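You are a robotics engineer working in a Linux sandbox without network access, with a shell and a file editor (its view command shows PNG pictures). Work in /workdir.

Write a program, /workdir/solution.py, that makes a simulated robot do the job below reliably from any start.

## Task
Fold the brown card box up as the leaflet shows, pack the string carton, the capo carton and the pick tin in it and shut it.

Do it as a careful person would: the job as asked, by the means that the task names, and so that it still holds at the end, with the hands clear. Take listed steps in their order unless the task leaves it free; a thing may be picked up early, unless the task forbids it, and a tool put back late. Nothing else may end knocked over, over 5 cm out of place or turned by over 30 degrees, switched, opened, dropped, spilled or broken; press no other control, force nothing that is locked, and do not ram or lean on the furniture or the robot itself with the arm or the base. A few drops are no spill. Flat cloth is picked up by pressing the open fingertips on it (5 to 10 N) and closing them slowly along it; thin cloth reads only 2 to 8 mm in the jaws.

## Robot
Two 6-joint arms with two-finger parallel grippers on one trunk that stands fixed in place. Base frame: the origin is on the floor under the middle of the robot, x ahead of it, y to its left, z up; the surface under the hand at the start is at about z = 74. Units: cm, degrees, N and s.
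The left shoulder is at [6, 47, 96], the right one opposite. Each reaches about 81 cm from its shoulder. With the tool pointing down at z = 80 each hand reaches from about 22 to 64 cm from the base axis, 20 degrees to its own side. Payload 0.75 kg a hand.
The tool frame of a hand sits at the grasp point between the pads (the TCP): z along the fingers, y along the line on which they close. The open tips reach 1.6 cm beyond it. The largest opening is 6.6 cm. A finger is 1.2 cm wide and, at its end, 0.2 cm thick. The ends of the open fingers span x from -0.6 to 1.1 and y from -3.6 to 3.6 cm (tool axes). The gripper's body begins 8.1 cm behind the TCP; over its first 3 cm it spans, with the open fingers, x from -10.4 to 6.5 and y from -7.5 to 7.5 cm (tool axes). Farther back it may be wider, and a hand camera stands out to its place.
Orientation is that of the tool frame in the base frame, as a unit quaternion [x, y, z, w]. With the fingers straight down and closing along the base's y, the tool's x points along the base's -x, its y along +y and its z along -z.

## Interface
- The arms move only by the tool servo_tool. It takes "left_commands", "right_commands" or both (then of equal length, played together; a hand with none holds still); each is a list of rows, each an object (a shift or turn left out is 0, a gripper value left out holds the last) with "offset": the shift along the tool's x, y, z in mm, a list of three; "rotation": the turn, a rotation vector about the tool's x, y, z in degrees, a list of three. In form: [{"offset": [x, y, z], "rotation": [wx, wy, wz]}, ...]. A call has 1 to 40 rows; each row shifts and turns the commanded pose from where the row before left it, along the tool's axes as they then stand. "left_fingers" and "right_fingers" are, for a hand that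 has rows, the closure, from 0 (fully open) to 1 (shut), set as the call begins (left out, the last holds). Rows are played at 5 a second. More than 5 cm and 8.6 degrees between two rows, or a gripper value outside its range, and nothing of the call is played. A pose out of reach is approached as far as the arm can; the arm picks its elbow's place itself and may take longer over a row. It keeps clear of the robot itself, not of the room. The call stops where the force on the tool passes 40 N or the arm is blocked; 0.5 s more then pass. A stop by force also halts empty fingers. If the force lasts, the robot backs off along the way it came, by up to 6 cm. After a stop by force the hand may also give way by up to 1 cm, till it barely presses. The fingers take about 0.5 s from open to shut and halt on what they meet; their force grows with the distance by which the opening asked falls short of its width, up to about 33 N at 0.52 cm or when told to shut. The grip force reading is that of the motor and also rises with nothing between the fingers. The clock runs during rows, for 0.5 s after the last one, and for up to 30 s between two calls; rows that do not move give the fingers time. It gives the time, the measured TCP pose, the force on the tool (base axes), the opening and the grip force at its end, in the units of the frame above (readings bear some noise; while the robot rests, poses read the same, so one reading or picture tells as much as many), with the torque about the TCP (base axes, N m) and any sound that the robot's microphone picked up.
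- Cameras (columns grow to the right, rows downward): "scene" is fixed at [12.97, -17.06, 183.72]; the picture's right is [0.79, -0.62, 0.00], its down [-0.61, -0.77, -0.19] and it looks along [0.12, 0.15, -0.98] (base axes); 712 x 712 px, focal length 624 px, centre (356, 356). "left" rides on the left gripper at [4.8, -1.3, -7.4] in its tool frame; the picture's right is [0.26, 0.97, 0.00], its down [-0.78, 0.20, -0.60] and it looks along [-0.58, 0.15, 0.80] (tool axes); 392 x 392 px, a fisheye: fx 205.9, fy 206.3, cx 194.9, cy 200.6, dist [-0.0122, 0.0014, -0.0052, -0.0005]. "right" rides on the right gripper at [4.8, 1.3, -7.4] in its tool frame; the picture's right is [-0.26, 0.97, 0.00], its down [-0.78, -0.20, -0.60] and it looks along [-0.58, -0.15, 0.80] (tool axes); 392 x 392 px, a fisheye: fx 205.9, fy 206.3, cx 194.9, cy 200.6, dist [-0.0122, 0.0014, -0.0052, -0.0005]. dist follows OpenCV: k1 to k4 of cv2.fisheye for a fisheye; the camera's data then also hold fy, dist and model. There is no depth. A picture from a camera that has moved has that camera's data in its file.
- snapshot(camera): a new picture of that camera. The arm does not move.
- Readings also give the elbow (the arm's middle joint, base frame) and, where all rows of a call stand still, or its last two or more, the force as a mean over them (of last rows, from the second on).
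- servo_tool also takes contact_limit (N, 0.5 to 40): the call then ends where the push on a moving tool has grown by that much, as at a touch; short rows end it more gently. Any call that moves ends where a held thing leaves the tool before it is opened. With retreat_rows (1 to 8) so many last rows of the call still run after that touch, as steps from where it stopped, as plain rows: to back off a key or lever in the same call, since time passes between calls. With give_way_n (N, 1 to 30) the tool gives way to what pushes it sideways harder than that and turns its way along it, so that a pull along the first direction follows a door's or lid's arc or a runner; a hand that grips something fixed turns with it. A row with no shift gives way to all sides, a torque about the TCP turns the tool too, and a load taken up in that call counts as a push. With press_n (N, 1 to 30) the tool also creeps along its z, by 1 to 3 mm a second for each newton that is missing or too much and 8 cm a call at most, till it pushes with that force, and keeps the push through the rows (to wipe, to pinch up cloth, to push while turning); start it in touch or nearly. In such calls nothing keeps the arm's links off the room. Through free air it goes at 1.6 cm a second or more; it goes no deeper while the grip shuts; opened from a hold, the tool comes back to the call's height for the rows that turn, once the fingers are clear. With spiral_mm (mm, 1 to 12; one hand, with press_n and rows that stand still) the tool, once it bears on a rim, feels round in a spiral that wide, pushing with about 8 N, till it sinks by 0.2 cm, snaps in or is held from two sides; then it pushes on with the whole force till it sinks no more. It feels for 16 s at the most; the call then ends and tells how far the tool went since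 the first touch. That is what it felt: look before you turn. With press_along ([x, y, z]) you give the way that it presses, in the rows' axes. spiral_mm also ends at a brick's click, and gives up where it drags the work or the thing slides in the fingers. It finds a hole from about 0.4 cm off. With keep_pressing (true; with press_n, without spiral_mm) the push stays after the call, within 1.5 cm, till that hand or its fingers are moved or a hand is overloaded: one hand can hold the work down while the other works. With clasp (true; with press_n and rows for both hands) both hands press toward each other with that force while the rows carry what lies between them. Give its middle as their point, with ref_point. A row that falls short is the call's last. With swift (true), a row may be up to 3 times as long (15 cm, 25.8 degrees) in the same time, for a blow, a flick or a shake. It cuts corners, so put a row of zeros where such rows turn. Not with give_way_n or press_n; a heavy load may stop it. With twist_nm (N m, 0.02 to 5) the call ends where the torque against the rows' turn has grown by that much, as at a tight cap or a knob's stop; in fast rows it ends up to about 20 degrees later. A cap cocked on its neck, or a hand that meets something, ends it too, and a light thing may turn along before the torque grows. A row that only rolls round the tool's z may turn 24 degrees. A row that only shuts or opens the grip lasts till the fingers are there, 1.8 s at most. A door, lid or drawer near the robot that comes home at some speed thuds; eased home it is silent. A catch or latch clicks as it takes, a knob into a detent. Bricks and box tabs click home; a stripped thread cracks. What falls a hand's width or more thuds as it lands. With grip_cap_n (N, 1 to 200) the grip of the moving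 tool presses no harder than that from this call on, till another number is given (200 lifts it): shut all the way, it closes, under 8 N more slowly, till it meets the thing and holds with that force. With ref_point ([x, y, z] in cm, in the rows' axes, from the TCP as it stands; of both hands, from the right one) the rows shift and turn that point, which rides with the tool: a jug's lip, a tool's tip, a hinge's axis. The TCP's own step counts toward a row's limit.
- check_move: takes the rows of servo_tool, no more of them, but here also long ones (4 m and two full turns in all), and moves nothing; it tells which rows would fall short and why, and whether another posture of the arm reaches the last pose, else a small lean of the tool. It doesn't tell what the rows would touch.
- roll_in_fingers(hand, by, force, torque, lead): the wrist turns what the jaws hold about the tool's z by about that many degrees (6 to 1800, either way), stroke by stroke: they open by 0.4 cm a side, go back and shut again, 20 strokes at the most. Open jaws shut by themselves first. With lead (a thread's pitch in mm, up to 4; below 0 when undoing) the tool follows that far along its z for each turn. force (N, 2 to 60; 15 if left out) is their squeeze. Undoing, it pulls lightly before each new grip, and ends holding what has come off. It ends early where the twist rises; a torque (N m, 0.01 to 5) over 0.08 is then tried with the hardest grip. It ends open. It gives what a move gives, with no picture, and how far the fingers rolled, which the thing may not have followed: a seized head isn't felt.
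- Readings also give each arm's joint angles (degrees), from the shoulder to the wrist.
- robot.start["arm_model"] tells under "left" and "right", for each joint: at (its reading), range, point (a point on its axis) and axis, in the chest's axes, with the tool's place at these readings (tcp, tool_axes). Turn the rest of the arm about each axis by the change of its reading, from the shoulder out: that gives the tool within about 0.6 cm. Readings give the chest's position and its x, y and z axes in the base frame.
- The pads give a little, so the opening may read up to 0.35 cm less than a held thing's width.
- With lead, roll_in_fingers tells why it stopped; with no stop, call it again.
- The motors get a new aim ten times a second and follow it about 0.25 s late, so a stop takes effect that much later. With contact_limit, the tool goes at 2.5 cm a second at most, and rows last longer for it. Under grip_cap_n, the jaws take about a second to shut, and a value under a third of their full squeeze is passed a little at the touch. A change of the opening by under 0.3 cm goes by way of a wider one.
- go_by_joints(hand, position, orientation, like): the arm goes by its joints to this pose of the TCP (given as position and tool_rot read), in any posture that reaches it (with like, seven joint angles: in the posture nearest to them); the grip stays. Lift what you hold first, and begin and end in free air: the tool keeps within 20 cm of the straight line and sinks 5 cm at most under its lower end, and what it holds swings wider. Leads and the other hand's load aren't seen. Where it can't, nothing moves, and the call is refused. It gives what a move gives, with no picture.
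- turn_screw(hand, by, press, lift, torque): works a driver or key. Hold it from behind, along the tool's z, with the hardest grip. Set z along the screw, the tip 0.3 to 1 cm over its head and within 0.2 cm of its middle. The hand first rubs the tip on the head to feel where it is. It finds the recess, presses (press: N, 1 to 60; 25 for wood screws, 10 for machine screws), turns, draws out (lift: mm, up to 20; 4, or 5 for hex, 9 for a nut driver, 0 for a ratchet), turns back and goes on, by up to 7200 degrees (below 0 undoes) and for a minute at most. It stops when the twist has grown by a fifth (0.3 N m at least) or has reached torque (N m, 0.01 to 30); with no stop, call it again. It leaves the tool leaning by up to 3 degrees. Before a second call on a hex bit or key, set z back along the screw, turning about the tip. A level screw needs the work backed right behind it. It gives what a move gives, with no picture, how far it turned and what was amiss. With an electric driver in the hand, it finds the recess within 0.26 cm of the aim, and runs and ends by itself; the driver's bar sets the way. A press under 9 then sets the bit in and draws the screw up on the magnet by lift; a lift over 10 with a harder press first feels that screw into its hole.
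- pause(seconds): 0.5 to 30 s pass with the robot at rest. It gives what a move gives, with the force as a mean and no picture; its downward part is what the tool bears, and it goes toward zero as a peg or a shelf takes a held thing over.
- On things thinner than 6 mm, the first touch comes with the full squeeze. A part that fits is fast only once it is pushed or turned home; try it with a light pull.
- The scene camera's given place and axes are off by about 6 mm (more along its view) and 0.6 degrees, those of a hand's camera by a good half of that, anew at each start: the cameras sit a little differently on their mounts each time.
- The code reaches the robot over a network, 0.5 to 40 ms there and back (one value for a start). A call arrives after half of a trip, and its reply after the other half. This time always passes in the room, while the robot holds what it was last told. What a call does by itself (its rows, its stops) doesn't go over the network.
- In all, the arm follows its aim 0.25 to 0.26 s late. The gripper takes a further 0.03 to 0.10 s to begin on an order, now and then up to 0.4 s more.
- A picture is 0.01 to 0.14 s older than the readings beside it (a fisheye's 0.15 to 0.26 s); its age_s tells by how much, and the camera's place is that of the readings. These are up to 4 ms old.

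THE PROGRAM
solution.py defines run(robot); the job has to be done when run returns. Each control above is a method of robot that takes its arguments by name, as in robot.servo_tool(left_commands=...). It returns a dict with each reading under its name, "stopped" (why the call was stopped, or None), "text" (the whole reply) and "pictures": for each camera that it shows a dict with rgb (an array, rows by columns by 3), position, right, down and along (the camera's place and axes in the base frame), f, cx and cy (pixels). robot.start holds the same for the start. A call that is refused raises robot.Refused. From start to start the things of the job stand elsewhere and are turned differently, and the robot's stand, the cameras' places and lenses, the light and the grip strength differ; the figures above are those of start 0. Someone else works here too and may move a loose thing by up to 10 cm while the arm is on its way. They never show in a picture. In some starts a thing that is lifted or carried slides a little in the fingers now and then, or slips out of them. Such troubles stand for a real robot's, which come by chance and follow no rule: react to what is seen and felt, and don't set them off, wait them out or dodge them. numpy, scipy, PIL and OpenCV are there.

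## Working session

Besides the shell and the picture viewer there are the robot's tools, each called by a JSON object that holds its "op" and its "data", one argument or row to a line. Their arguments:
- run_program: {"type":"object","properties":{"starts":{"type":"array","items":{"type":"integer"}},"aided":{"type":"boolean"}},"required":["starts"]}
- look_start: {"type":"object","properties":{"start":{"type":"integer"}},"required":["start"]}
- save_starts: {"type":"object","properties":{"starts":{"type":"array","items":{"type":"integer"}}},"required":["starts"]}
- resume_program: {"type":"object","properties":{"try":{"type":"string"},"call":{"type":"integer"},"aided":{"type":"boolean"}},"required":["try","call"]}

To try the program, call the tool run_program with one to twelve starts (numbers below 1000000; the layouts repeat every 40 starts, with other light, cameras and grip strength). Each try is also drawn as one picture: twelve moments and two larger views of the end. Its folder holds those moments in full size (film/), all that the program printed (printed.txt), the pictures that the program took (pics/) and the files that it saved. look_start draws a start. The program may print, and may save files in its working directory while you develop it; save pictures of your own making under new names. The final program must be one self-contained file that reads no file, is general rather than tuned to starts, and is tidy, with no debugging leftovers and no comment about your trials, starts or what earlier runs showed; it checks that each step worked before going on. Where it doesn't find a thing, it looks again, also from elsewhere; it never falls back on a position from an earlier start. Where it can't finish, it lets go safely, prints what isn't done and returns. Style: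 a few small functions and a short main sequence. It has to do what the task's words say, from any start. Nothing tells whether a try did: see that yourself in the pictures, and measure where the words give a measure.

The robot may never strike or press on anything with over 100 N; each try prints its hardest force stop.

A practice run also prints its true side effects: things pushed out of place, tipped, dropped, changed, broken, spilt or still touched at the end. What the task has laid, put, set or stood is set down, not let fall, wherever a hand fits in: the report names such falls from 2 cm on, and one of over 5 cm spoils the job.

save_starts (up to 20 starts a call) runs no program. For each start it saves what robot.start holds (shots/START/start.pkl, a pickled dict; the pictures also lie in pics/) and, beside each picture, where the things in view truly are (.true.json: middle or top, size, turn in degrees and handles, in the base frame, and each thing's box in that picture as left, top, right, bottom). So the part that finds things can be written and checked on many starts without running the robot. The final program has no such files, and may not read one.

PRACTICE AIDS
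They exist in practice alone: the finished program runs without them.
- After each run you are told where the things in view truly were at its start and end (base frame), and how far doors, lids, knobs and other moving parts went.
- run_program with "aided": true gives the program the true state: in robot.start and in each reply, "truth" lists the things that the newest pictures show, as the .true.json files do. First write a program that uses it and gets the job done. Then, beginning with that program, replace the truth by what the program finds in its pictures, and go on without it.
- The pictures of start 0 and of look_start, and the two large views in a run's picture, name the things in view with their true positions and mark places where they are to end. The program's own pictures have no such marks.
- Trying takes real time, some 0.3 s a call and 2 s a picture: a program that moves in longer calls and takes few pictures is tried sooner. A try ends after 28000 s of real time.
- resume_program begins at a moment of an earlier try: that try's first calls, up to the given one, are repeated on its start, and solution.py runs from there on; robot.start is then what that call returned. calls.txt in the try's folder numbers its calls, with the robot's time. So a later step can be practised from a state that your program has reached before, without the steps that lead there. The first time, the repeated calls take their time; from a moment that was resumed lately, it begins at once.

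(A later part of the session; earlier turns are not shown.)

View /workdir/v/sc12.png

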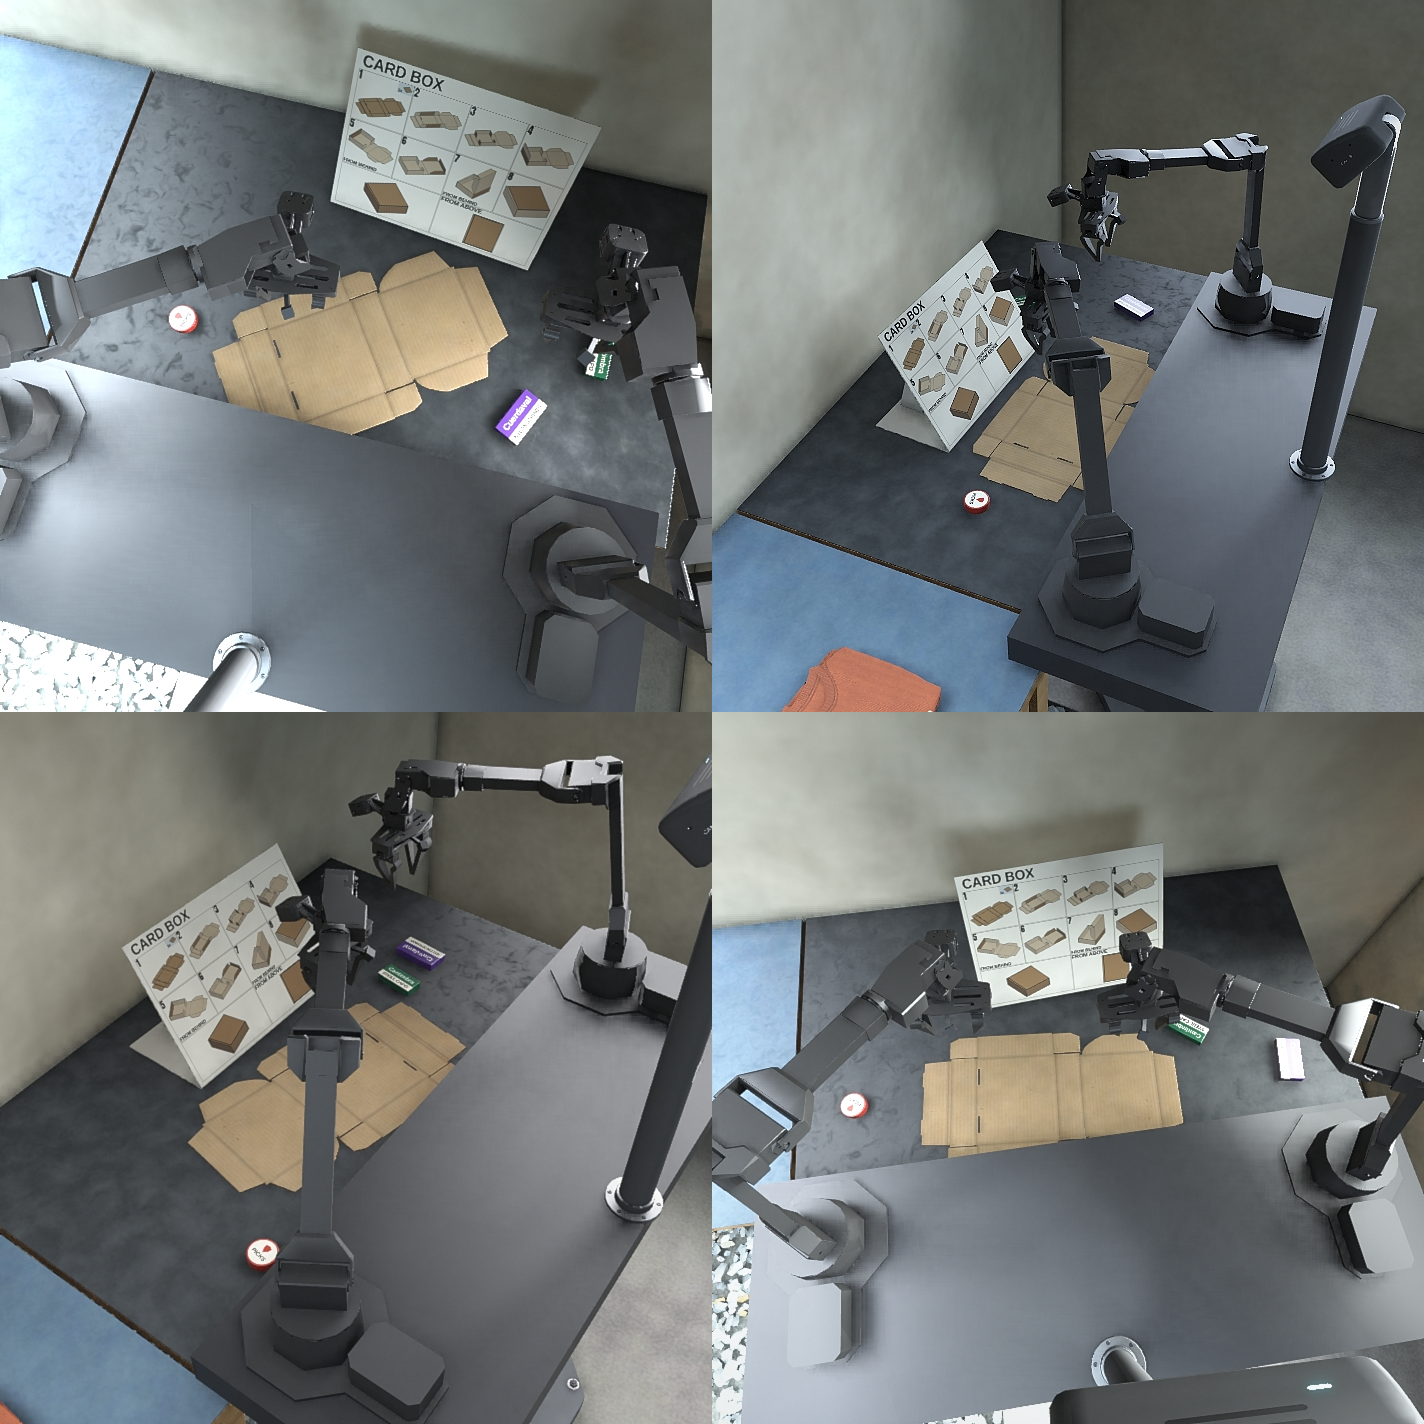

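View /workdir/v/sc16.png

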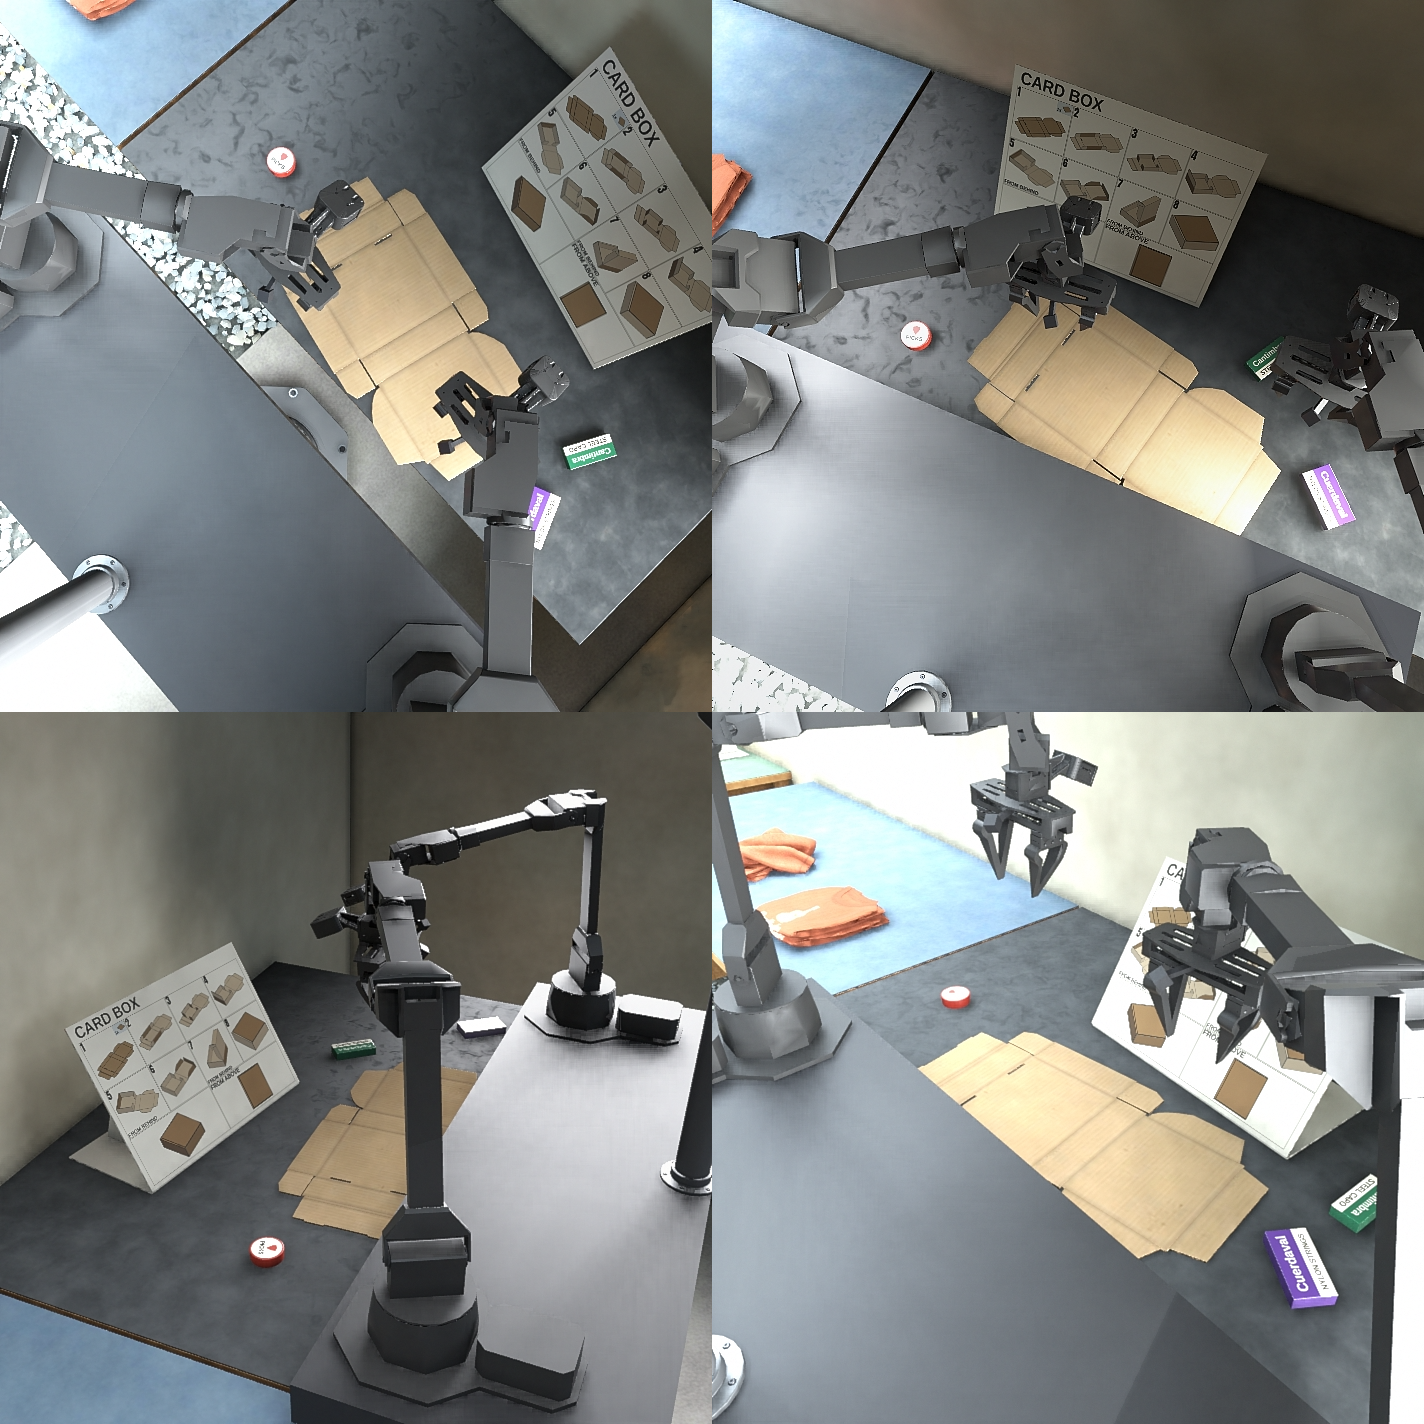

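```bash
cd /workdir; python3 -c "
import json,pickle,numpy as np
np.set_printoptions(precision=1,suppress=True)
parts={}
for s in range(40):
    T={}
    for c in ['scene','left','right']:
        d=json.load(open(f'shots/{s}/pics/000_{c}.true.json'))
        for t in d['things']: T[t['name']]=t
    st=pickle.load(open(f'shots/{s}/start.pkl','rb'))
    b=T['brown card box']
    g=lambda n:(T[n]['centre'][:2],T[n]['yaw']) if n in T else None
    print(s,b['centre'],b['yaw'],'S',g('string carton'),'C',g('capo carton'),'T',g('pick tin')[0] if g('pick tin') else None,'L',g('leaflet'),'cam',st['pictures']['scene']['position'].round(0),round(st['pictures']['scene']['f']))
    a=np.radians(b['yaw']);R=np.array([[np.cos(a),-np.sin(a),0],[np.sin(a),np.cos(a),0],[0,0,1]])
    for n,t in T.items():
        if 'pivot' in t:
            parts.setdefault(n,[]).append(np.r_[R.T@(np.array(t['centre'])-b['centre']),R.T@(np.array(t['pivot'])-b['centre']),R.T@np.array(t['axis']),R.T@(np.array(t['handles'][0])-b['centre']) if 'handles' in t else [0,0,0],t['shut_open']])
        elif n not in ('brown card box','string carton','capo carton','pick tin','leaflet','brown card box inside'): print('   other',n,t)
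np.set_printoptions(precision=2,suppress=True,linewidth=200)
for n,v in parts.items(): print(n,len(v),np.mean(v,0), np.std(v,0).max())
"
```

```text
0 [38.9, 8.9, 74.1] 173.0 S ([43.3, -36.3], 113.0) C ([38.9, -47.2], -163.0) T [26.8, 33.0] L None cam [ 13. -17. 184.] 624
1 [41.7, 3.3, 74.1] 157.0 S ([35.3, -41.7], 155.0) C ([63.2, -30.3], -77.0) T [44.2, 36.2] L None cam [  8.  13. 178.] 567
2 [43.7, -1.6, 74.1] -170.0 S ([66.7, -38.9], 163.0) C ([38.4, -46.3], -89.0) T [47.9, 29.0] L None cam [ 22.  -6. 181.] 644
3 [43.8, 5.5, 74.1] 160.0 S ([37.6, -41.6], -175.0) C ([56.2, -35.4], -117.0) T [35.1, 37.0] L None cam [ 23.  14. 186.] 637
4 [41.9, 7.6, 74.1] 169.0 S ([50.8, -34.4], -110.0) C ([67.0, -21.2], -67.0) T [33.1, 35.5] L None cam [  1.   5. 215.] 968
5 [33.6, 4.2, 74.1] 158.0 S ([34.1, -38.1], -65.0) C ([47.9, -42.6], -146.0) T [24.9, 46.1] L None cam [ -7. -26. 214.] 712
6 [31.7, -3.2, 74.1] 163.0 S ([36.9, -52.9], -68.0) C ([46.2, -34.5], -98.0) T [25.7, 21.6] L None cam [  1. -26. 182.] 551
7 [36.5, 3.8, 74.1] 170.0 S ([35.2, -39.5], 84.0) C ([53.0, -31.2], 44.0) T [37.0, 47.1] L None cam [ -3. -19. 217.] 922
8 [29.5, 12.8, 74.1] -164.0 S ([48.1, -27.6], -93.0) C ([59.0, -16.0], 81.0) T [30.6, 43.7] L None cam [-24. -40. 148.] 746
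9 [39.1, 4.2, 74.1] 165.0 S ([38.8, -42.3], 120.0) C ([50.7, -30.0], 107.0) T [46.1, 31.6] L None cam [ -0. -18. 213.] 901
10 [34.1, 17.4, 74.1] 179.0 S ([37.7, -40.8], -39.0) C ([44.6, -22.3], 28.0) T [24.9, 45.1] L None cam [ 11.  -3. 192.] 520
11 [42.5, 4.8, 74.1] 179.0 S ([41.0, -37.5], -4.0) C ([52.6, -52.4], -153.0) T [36.6, 37.0] L None cam [ 15. -10. 185.] 571
12 [31.1, 0.7, 74.1] -145.0 S ([29.4, -37.2], -26.0) C ([44.6, -49.7], 178.0) T [32.0, 29.3] L None cam [  7. -10. 183.] 583
13 [33.8, 1.0, 74.1] 178.0 S ([34.3, -49.1], 157.0) C ([60.5, -40.9], -138.0) T [40.4, 28.0] L ([61.1, -4.8], -93.0) cam [-30. 149. 221.] 978
14 [35.9, -5.9, 74.1] -12.0 S ([45.7, -42.0], -5.0) C ([44.6, -32.0], 171.0) T [24.2, 37.5] L None cam [-40. 102. 207.] 978
15 [30.8, 11.9, 74.1] 175.0 S ([30.9, -48.1], 170.0) C ([41.5, -27.8], 50.0) T [33.8, 45.8] L None cam [ -7.   6. 184.] 536
16 [45.0, 5.3, 74.1] 168.0 S ([37.2, -41.7], 23.0) C ([51.8, -40.0], 154.0) T [48.0, 35.5] L None cam [ 25.  -9. 183.] 615
17 [32.7, -3.0, 74.1] 166.0 S ([30.4, -46.6], -138.0) C ([49.8, -31.0], -31.0) T [29.3, 28.6] L None cam [  3. -12. 179.] 618
18 [28.3, 1.9, 74.1] -177.0 S ([27.0, -51.3], -141.0) C ([48.4, -31.4], 41.0) T [35.8, 31.8] L None cam [-21. 131. 172.] 978
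19 [31.0, 19.1, 74.1] -171.0 S ([35.9, -24.0], 55.0) C ([50.3, -23.6], 177.0) T [39.5, 51.8] L ([61.0, 8.1], -94.0) cam [-17. -46. 142.] 709
20 [43.5, -0.5, 74.1] 174.0 S ([27.5, -39.1], 154.0) C ([45.3, -47.3], -65.0) T [44.2, 38.2] L None cam [-10. -18. 213.] 881
21 [40.1, 16.6, 74.1] 164.0 S ([37.9, -32.8], -96.0) C ([52.4, -17.4], -3.0) T [42.3, 43.7] L None cam [ 14. -80. 113.] 863
22 [36.0, -4.5, 74.1] 143.0 S ([40.4, -41.7], -69.0) C ([54.6, -21.8], 167.0) T [36.2, 32.9] L None cam [ 12.  -4. 179.] 590
23 [45.5, 8.5, 74.1] 155.0 S ([52.8, -41.9], 162.0) C ([53.7, -24.2], 53.0) T [70.0, 39.7] L None cam [  4.   2. 216.] 791
24 [42.4, 11.0, 74.1] 163.0 S ([45.9, -46.4], 69.0) C ([24.8, -44.6], 77.0) T [35.9, 42.7] L None cam [ 21. -31. 182.] 559
25 [33.7, 2.7, 74.1] -3.0 S ([33.0, -28.5], -39.0) C ([52.5, -23.6], -113.0) T [29.6, 43.8] L None cam [-26.  51. 196.] 904
26 [30.3, -6.3, 74.1] -156.0 S ([23.2, -53.2], 131.0) C ([28.8, -42.9], 178.0) T [36.5, 20.4] L None cam [ -5. -11. 175.] 559
27 [47.7, 10.2, 74.1] 146.0 S ([51.5, -25.8], -103.0) C ([51.9, -37.3], -44.0) T [41.5, 39.9] L None cam [ 24.  -3. 179.] 556
28 [37.8, 8.9, 74.1] 143.0 S ([46.0, -31.4], -127.0) C ([50.9, -19.6], -134.0) T [39.6, 38.3] L None cam [  8.  15. 214.] 962
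29 [38.1, 21.8, 74.1] 163.0 S ([54.3, -20.3], -81.0) C ([52.0, -8.4], 165.0) T [53.6, 45.4] L None cam [  2.   6. 190.] 801
30 [31.6, 2.0, 74.1] 174.0 S ([30.4, -41.1], 41.0) C ([46.0, -41.9], 105.0) T [25.0, 30.9] L ([64.6, -12.3], -88.0) cam [  8.  -9. 180.] 580
31 [36.9, 18.9, 74.1] -161.0 S ([37.1, -27.7], 122.0) C ([55.6, -34.3], -76.0) T [48.2, 48.0] L None cam [ 11.  81. 141.] 806
32 [35.5, 6.3, 74.1] 168.0 S ([36.6, -40.9], -72.0) C ([50.9, -27.3], -43.0) T [30.6, 34.7] L None cam [ 11. -83. 138.] 780
33 [42.9, 5.6, 74.1] 142.0 S ([42.5, -31.8], 144.0) C ([33.1, -39.9], -98.0) T [51.2, 41.5] L None cam [ 16.  -7. 182.] 688
34 [45.8, 1.0, 74.1] 158.0 S ([44.8, -37.2], 16.0) C ([37.6, -51.5], 73.0) T [35.6, 36.2] L None cam [  8. -23. 185.] 642
35 [31.6, -0.5, 74.1] -180.0 S ([32.4, -48.0], -94.0) C ([52.2, -35.0], 79.0) T [48.2, 25.0] L None cam [ 20.  20. 175.] 693
36 [31.9, 3.0, 74.1] -166.0 S ([59.7, -32.6], 167.0) C ([42.4, -39.0], 48.0) T [32.0, 32.2] L None cam [  3. -14. 213.] 814
37 [40.6, 8.1, 74.1] -177.0 S ([31.0, -29.7], -60.0) C ([46.9, -39.0], 175.0) T [56.1, 33.5] L None cam [ 15.  -7. 184.] 723
38 [43.3, -4.1, 74.1] 160.0 S ([35.8, -46.1], 26.0) C ([61.1, -33.5], -148.0) T [55.9, 41.8] L None cam [  1.  -4. 182.] 546
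39 [37.2, 0.0, 74.1] -161.0 S ([24.2, -55.7], -105.0) C ([36.2, -48.0], 103.0) T [26.6, 26.7] L None cam [ 17. -34. 190.] 530
brown card box lid 36 [-0.01 22.12  0.   -0.   13.96  0.    1.    0.    0.    0.    0.    0.   90.    0.  ] 0.12151730643363161
brown card box right lid wing 29 [11.26 22.47  0.    9.19 22.13  0.    0.   -1.    0.   12.9  23.71  0.   90.    0.  ] 0.13033913904364
brown card box lid flap 29 [-0.01 32.47  0.   -0.02 30.26  0.    1.    0.    0.   -0.01 33.96  0.   90.    0.  ] 0.18036788158887113
brown card box right side 33 [12.31  0.01  0.    9.64 -0.    0.    0.   -1.    0.    0.    0.    0.   90.    0.  ] 0.06282865818365681
brown card box back wall 40 [-0.   11.32  0.   -0.    8.66  0.    1.    0.    0.    0.    0.    0.   90.    0.  ] 0.06766701621274784
brown card box right back ear 27 [12.3  11.25  0.   12.36  8.32  0.    1.    0.    0.   11.86 13.52  0.   90.    0.  ] 0.09003257901714112
brown card box left lid wing 28 [-11.27  22.46   0.    -9.21  22.13   0.    -0.     1.     0.   -12.92  23.7    0.    90.     0.  ] 0.12021968717935494
brown card box right front ear 34 [ 12.3  -11.25   0.    12.38  -8.31   0.    -1.    -0.     0.    11.88 -13.53   0.    90.     0.  ] 0.0803223295005895
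brown card box front wall 40 [  0.01 -11.33   0.    -0.    -8.65   0.    -1.    -0.     0.     0.     0.     0.    90.     0.  ] 0.0712614159549145
brown card box left back ear 26 [-12.29  11.25   0.   -12.37   8.31   0.     1.     0.     0.   -11.24  13.52   0.    90.     0.  ] 0.07817284626518084
brown card box wall top 38 [  0.01 -14.31   0.     0.01 -13.97   0.    -1.    -0.     0.     0.     0.     0.    90.     0.  ] 0.08076839446805752
brown card box inner wall 27 [  0.02 -17.24   0.     0.02 -14.62   0.    -1.    -0.     0.     0.03 -19.07   0.    90.     0.  ] 0.0962301813877434
brown card box left side 27 [-12.31   0.     0.    -9.65  -0.     0.    -0.     1.     0.     0.     0.     0.    90.     0.  ] 0.06763171441516751
brown card box left front ear 22 [-12.3  -11.25   0.   -12.38  -8.31   0.    -1.    -0.     0.   -11.24 -13.52   0.    90.     0.  ] 0.0707379663288512
```

```bash
cd /workdir; cat > vt.py <<'E'
import json,pickle,numpy as np,cv2
def truth(s):
    T={}
    for c in ['scene','left','right']:
        d=json.load(open(f'shots/{s}/pics/000_{c}.true.json'))
        for t in d['things']: T[t['name']]=t
    return T
def start(s): return pickle.load(open(f'shots/{s}/start.pkl','rb'))
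def project(cam,P):
    d=np.asarray(P,float)-np.asarray(cam['position'])
    x=d@np.asarray(cam['right']);y=d@np.asarray(cam['down']);z=d@np.asarray(cam['along'])
    if cam.get('model')=='fisheye':
        r=np.hypot(x,y)+1e-9;th=np.arctan2(r,z);k=cam['dist']
        td=th*(1+k[0]*th**2+k[1]*th**4+k[2]*th**6+k[3]*th**8)
        return np.stack([cam['cx']+cam['f']*td*x/r,cam['cy']+cam['fy']*td*y/r],-1)
    return np.stack([cam['cx']+cam['f']*x/z,cam['cy']+cam['f']*y/z],-1)
def ortho(cam,c,yaw,w,h,res,z=74.3):
    a=np.radians(yaw);u,v=np.meshgrid(np.arange(-w/2,w/2,res),np.arange(-h/2,h/2,res))
    # picture right = box +y ; picture down = box +x
    X=c[0]+v*np.cos(a)-u*np.sin(a);Y=c[1]+v*np.sin(a)+u*np.cos(a)
    p=project(cam,np.stack([X,Y,np.full_like(X,z)],-1)).astype(np.float32)
    return cv2.remap(cam['rgb'],p[...,0],p[...,1],cv2.INTER_CUBIC)
E
python3 -c "
from PIL import Image
a=Image.open('shots/4/pics/000_scene.png').crop((120,25,450,225)).resize((1650,1000),Image.LANCZOS);a.save('v/leaf.png')
im=Image.new('RGB',(1424,1424))
for i,s in enumerate([21,32,29,31]):
    im.paste(Image.open(f'shots/{s}/pics/000_scene.png'),((i%2)*712,(i//2)*712))
im.save('v/a.png')
"
```

```text
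(no output)
```

View /workdir/v/leaf.png

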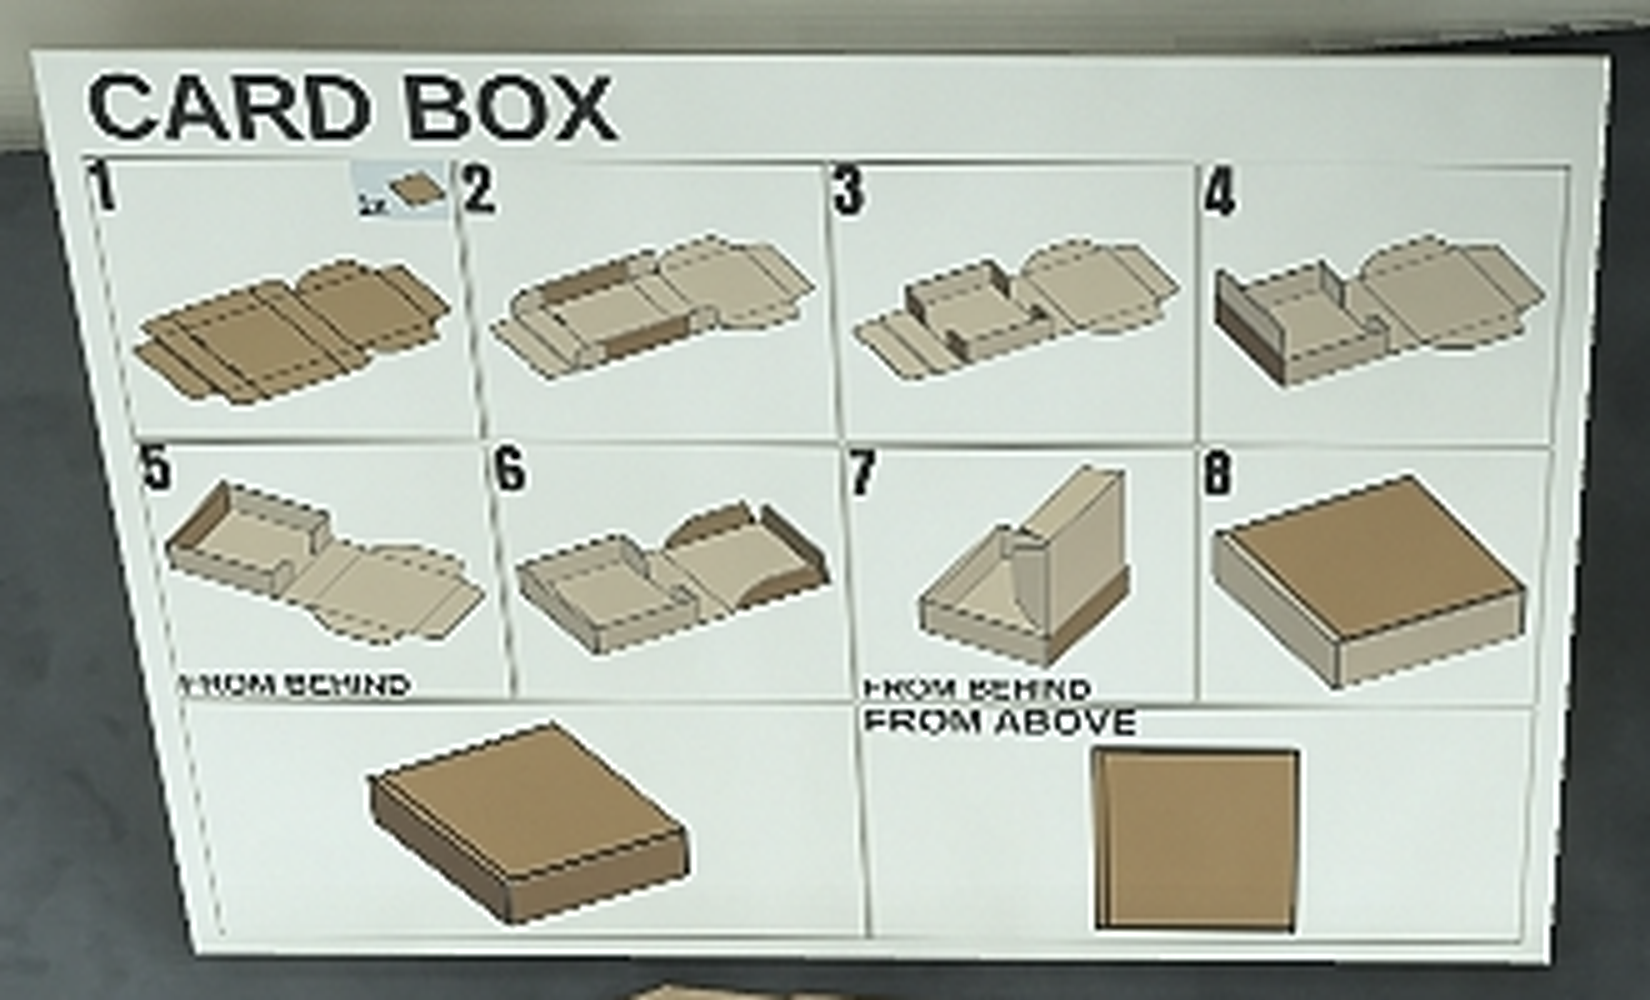

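View /workdir/v/a.png

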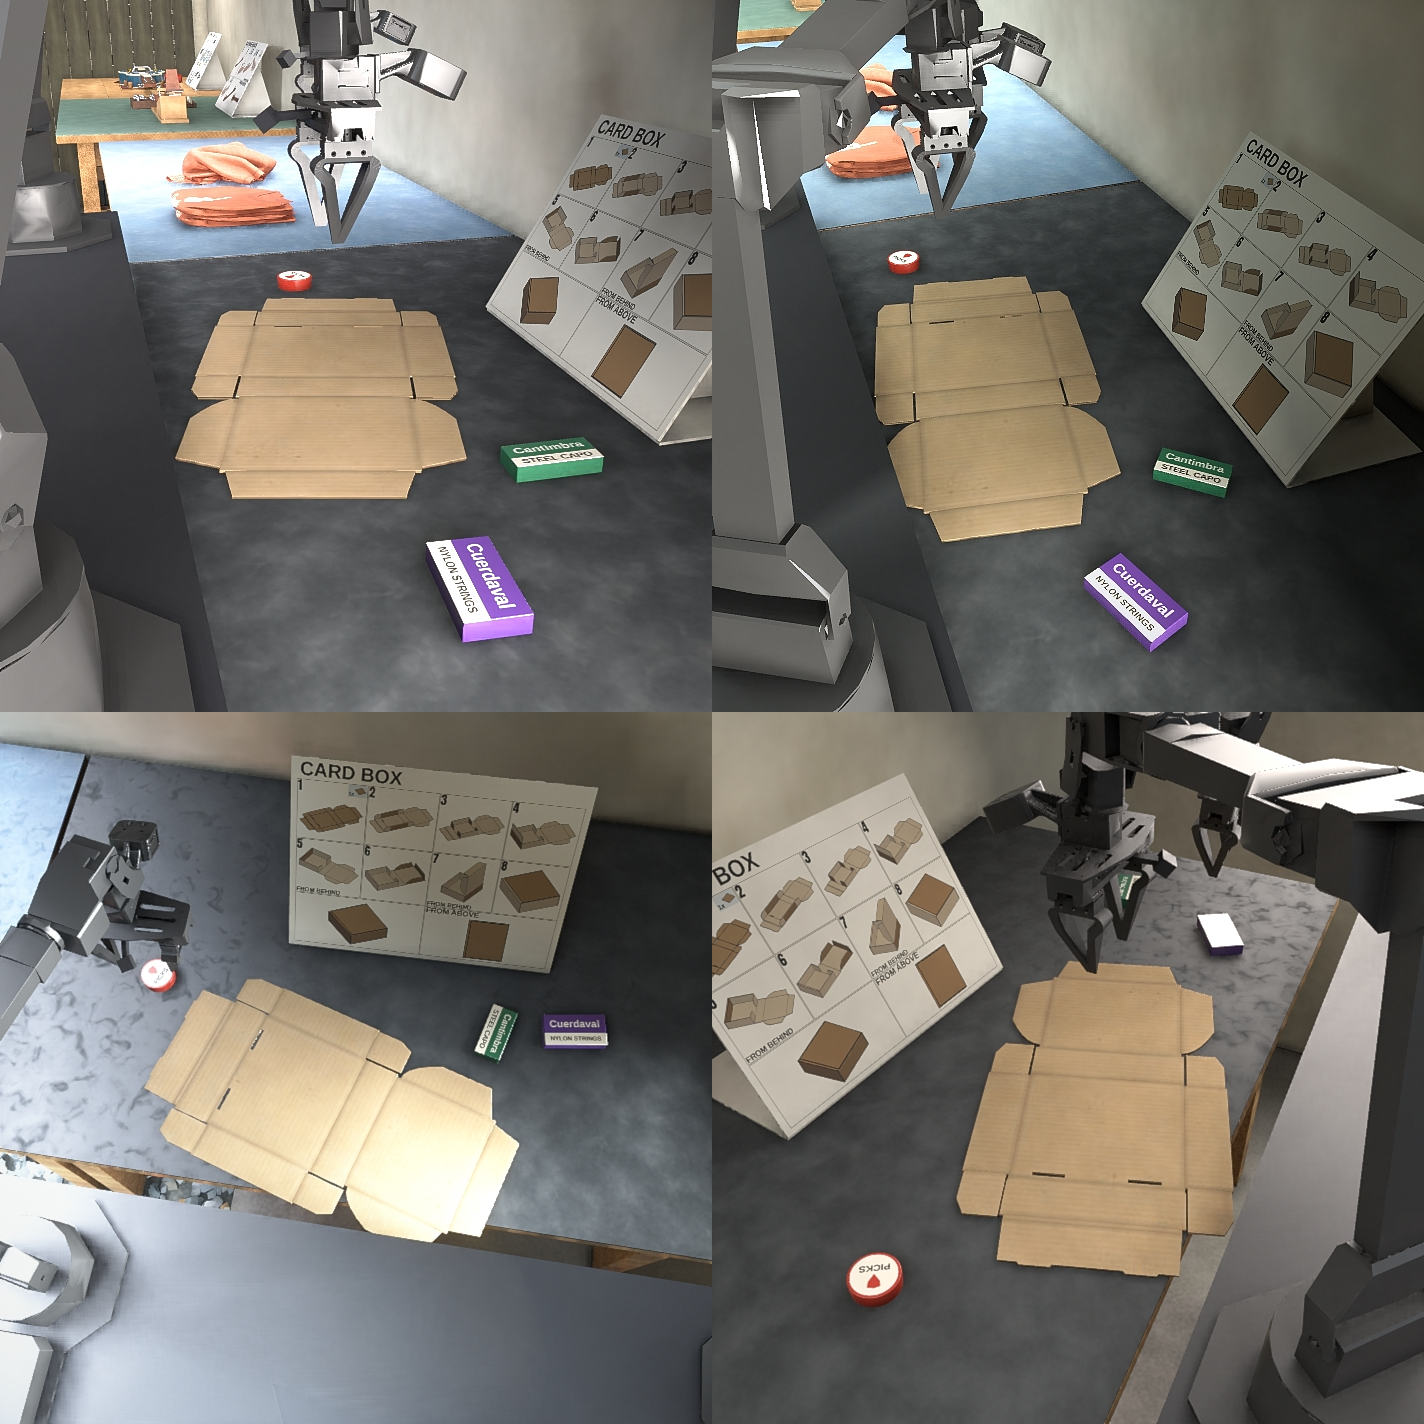

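```bash
cd /workdir; cat > t1.py <<'E'
from vt import *
res=0.04
ims=[]
for s in [29,31]:
    T=truth(s);b=T['brown card box'];st=start(s)
    a=np.radians(b['yaw']);c=np.array(b['centre'][:2])+7.5*np.array([-np.sin(a),np.cos(a)])
    im=ortho(st['pictures']['scene'],c,b['yaw'],62,36,res).copy()
    for y in range(-22,39,2):
        u=int((y-7.5+31)/res);cv2.line(im,(u,0),(u,12),(255,255,0),1);cv2.putText(im,str(y),(u-8,26),0,0.45,(255,255,0),1)
    for x in range(-16,17,2):
        v=int((x+18)/res);cv2.line(im,(0,v),(12,v),(255,255,0),1);cv2.putText(im,str(x),(14,v+4),0,0.45,(255,255,0),1)
    ims.append(im)
cv2.imwrite('v/a.png',ims[0][...,::-1]);cv2.imwrite('v/b.png',ims[1][...,::-1])
E
python3 t1.py
```

```text
(no output)
```

View /workdir/v/a.png

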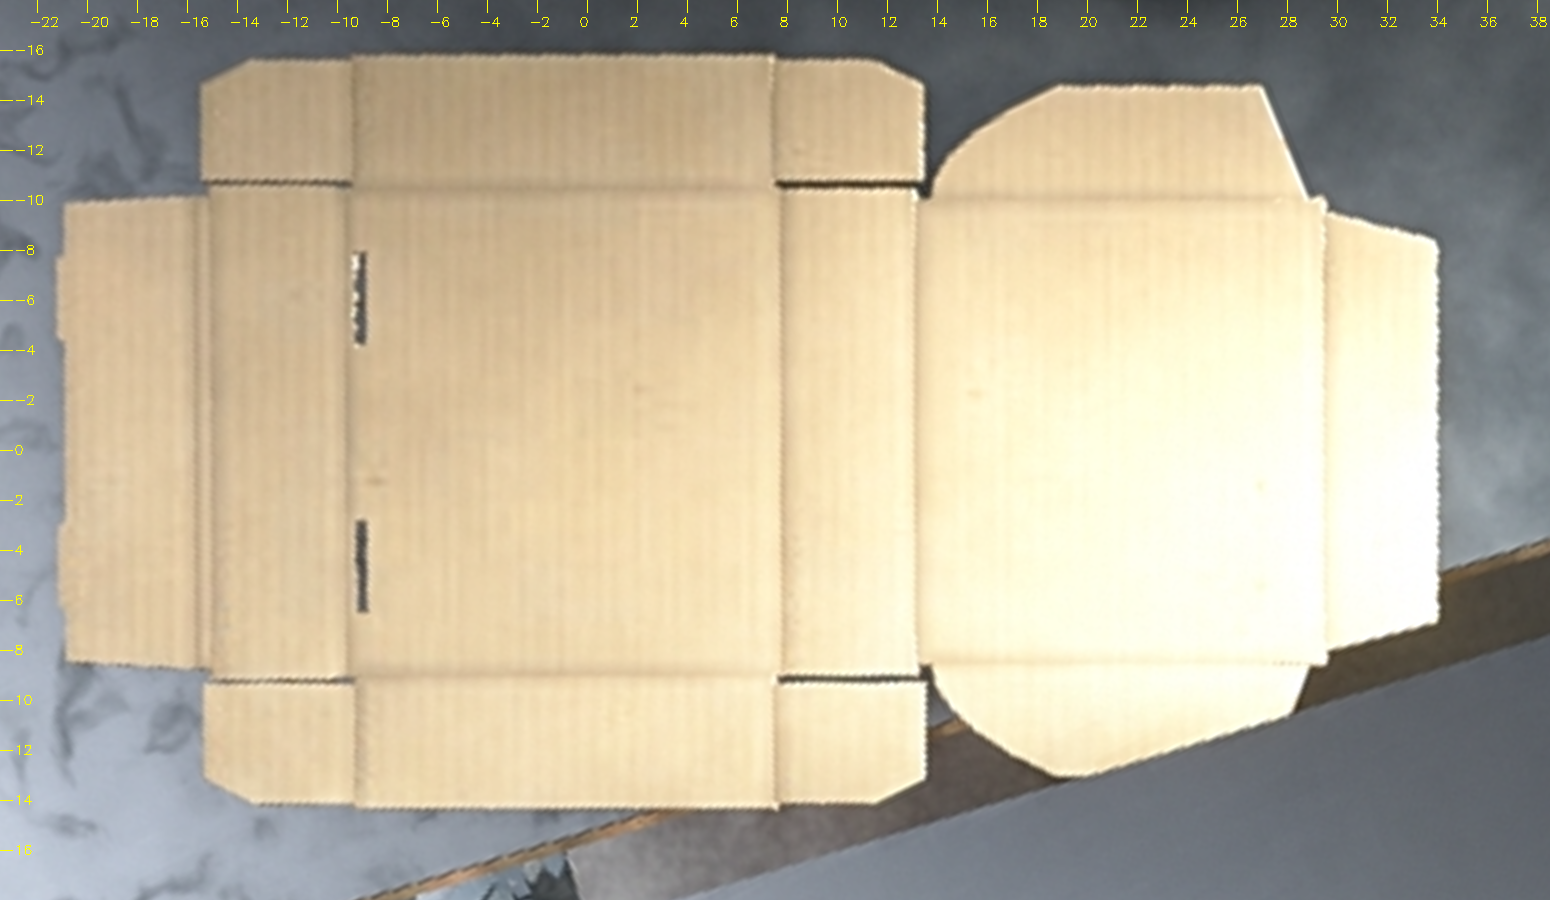

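View /workdir/v/b.png

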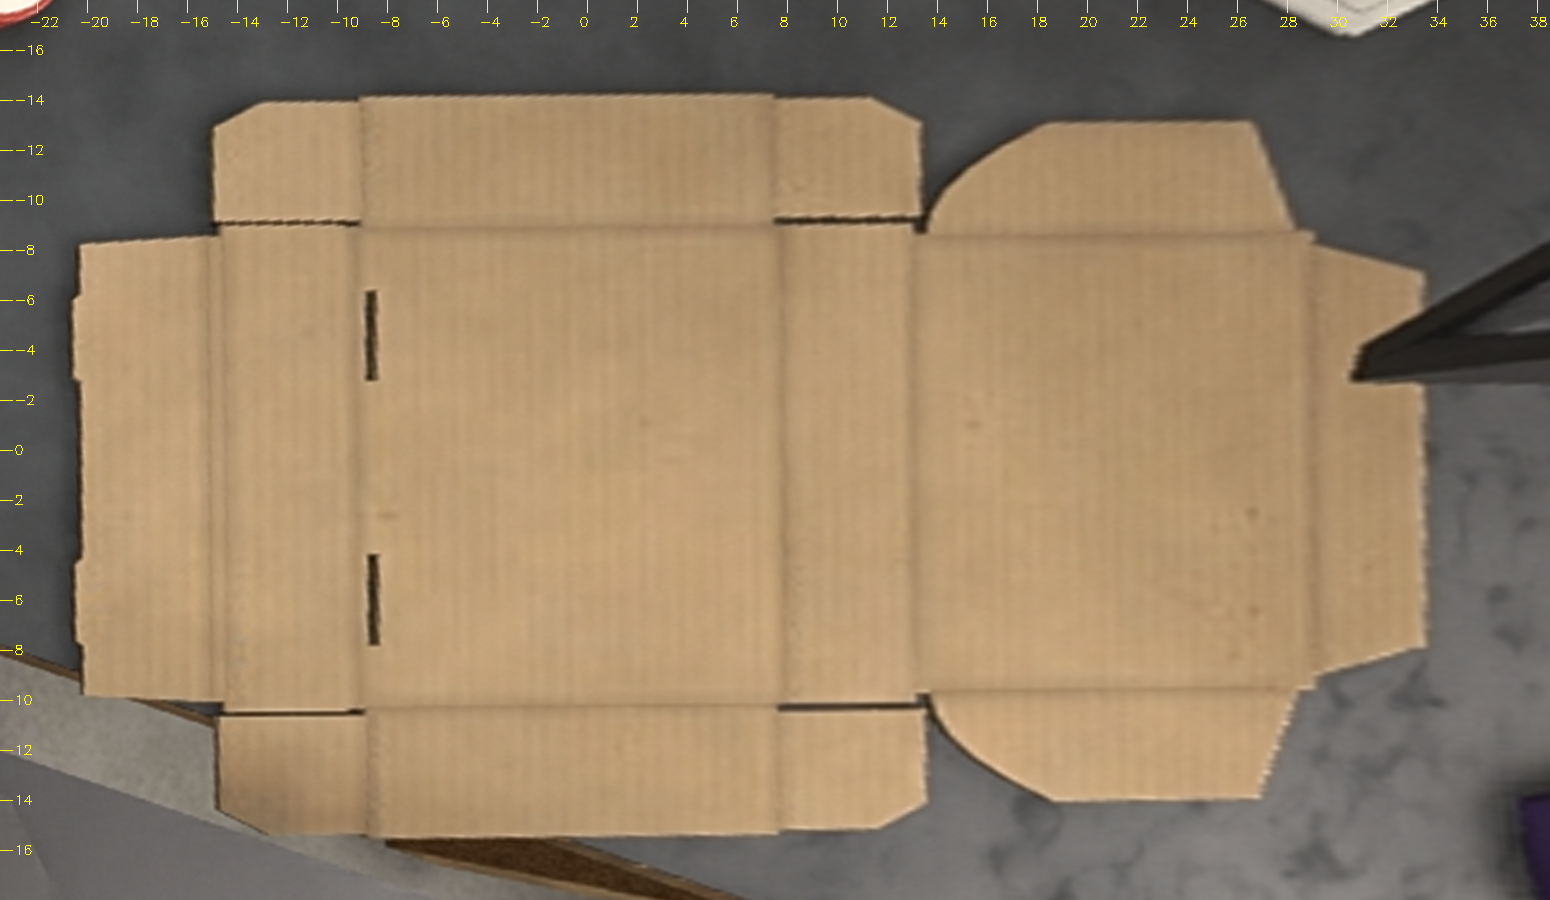

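```bash
cd /workdir; cat > solution.py <<'E'
import numpy as np,time
def run(robot):
    print(robot.start.keys())
    z={"offset":[0,0,0],"rotation":[0,0,0]}
    r=robot.servo_tool(left_commands=[z]); print(r['text']); print(r.keys(), r['pictures'].keys())
    for i in range(3):
        r=robot.servo_tool(left_commands=[{"offset":[0,0,20]}]*2); print(r['t'],r['left_position'],r['left_tool_rot'],r['left_wrist_force'],r['left_joint angles'])
        r=robot.servo_tool(left_commands=[z]); print(r['t'],r['left_position'],r['left_tool_rot'],r['left_wrist_force'])
    for i in range(6):
        r=robot.servo_tool(left_commands=[{"offset":[0,2,0]}]); print(r['t'],r['left_position'],r['left_tool_rot'],r['left_wrist_force'])
    for i in range(6):
        r=robot.servo_tool(left_commands=[{"offset":[0,-2,0]}]); print(r['t'],r['left_position'],r['left_tool_rot'],r['left_wrist_force'])
    for i in range(3):
        r=robot.servo_tool(left_commands=[{"offset":[0,0,-20]}]*2); print(r['t'],r['left_position'],r['left_tool_rot'],r['left_wrist_force'])
    r=robot.check_move(left_commands=[{"offset":[-300,-300,100]}]); print(r['text'])
    r=robot.snapshot(camera='scene'); print(r['text'][:1500]); print(r.keys()); print(r['truth'][:2] if isinstance(r['truth'],list) else r['truth'])
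    r=robot.pause(seconds=0.5); print(r.keys(), len(r.get('truth',[])))
    print([x for x in dir(robot) if not x.startswith('_')])
E
```

```text
(no output)
```

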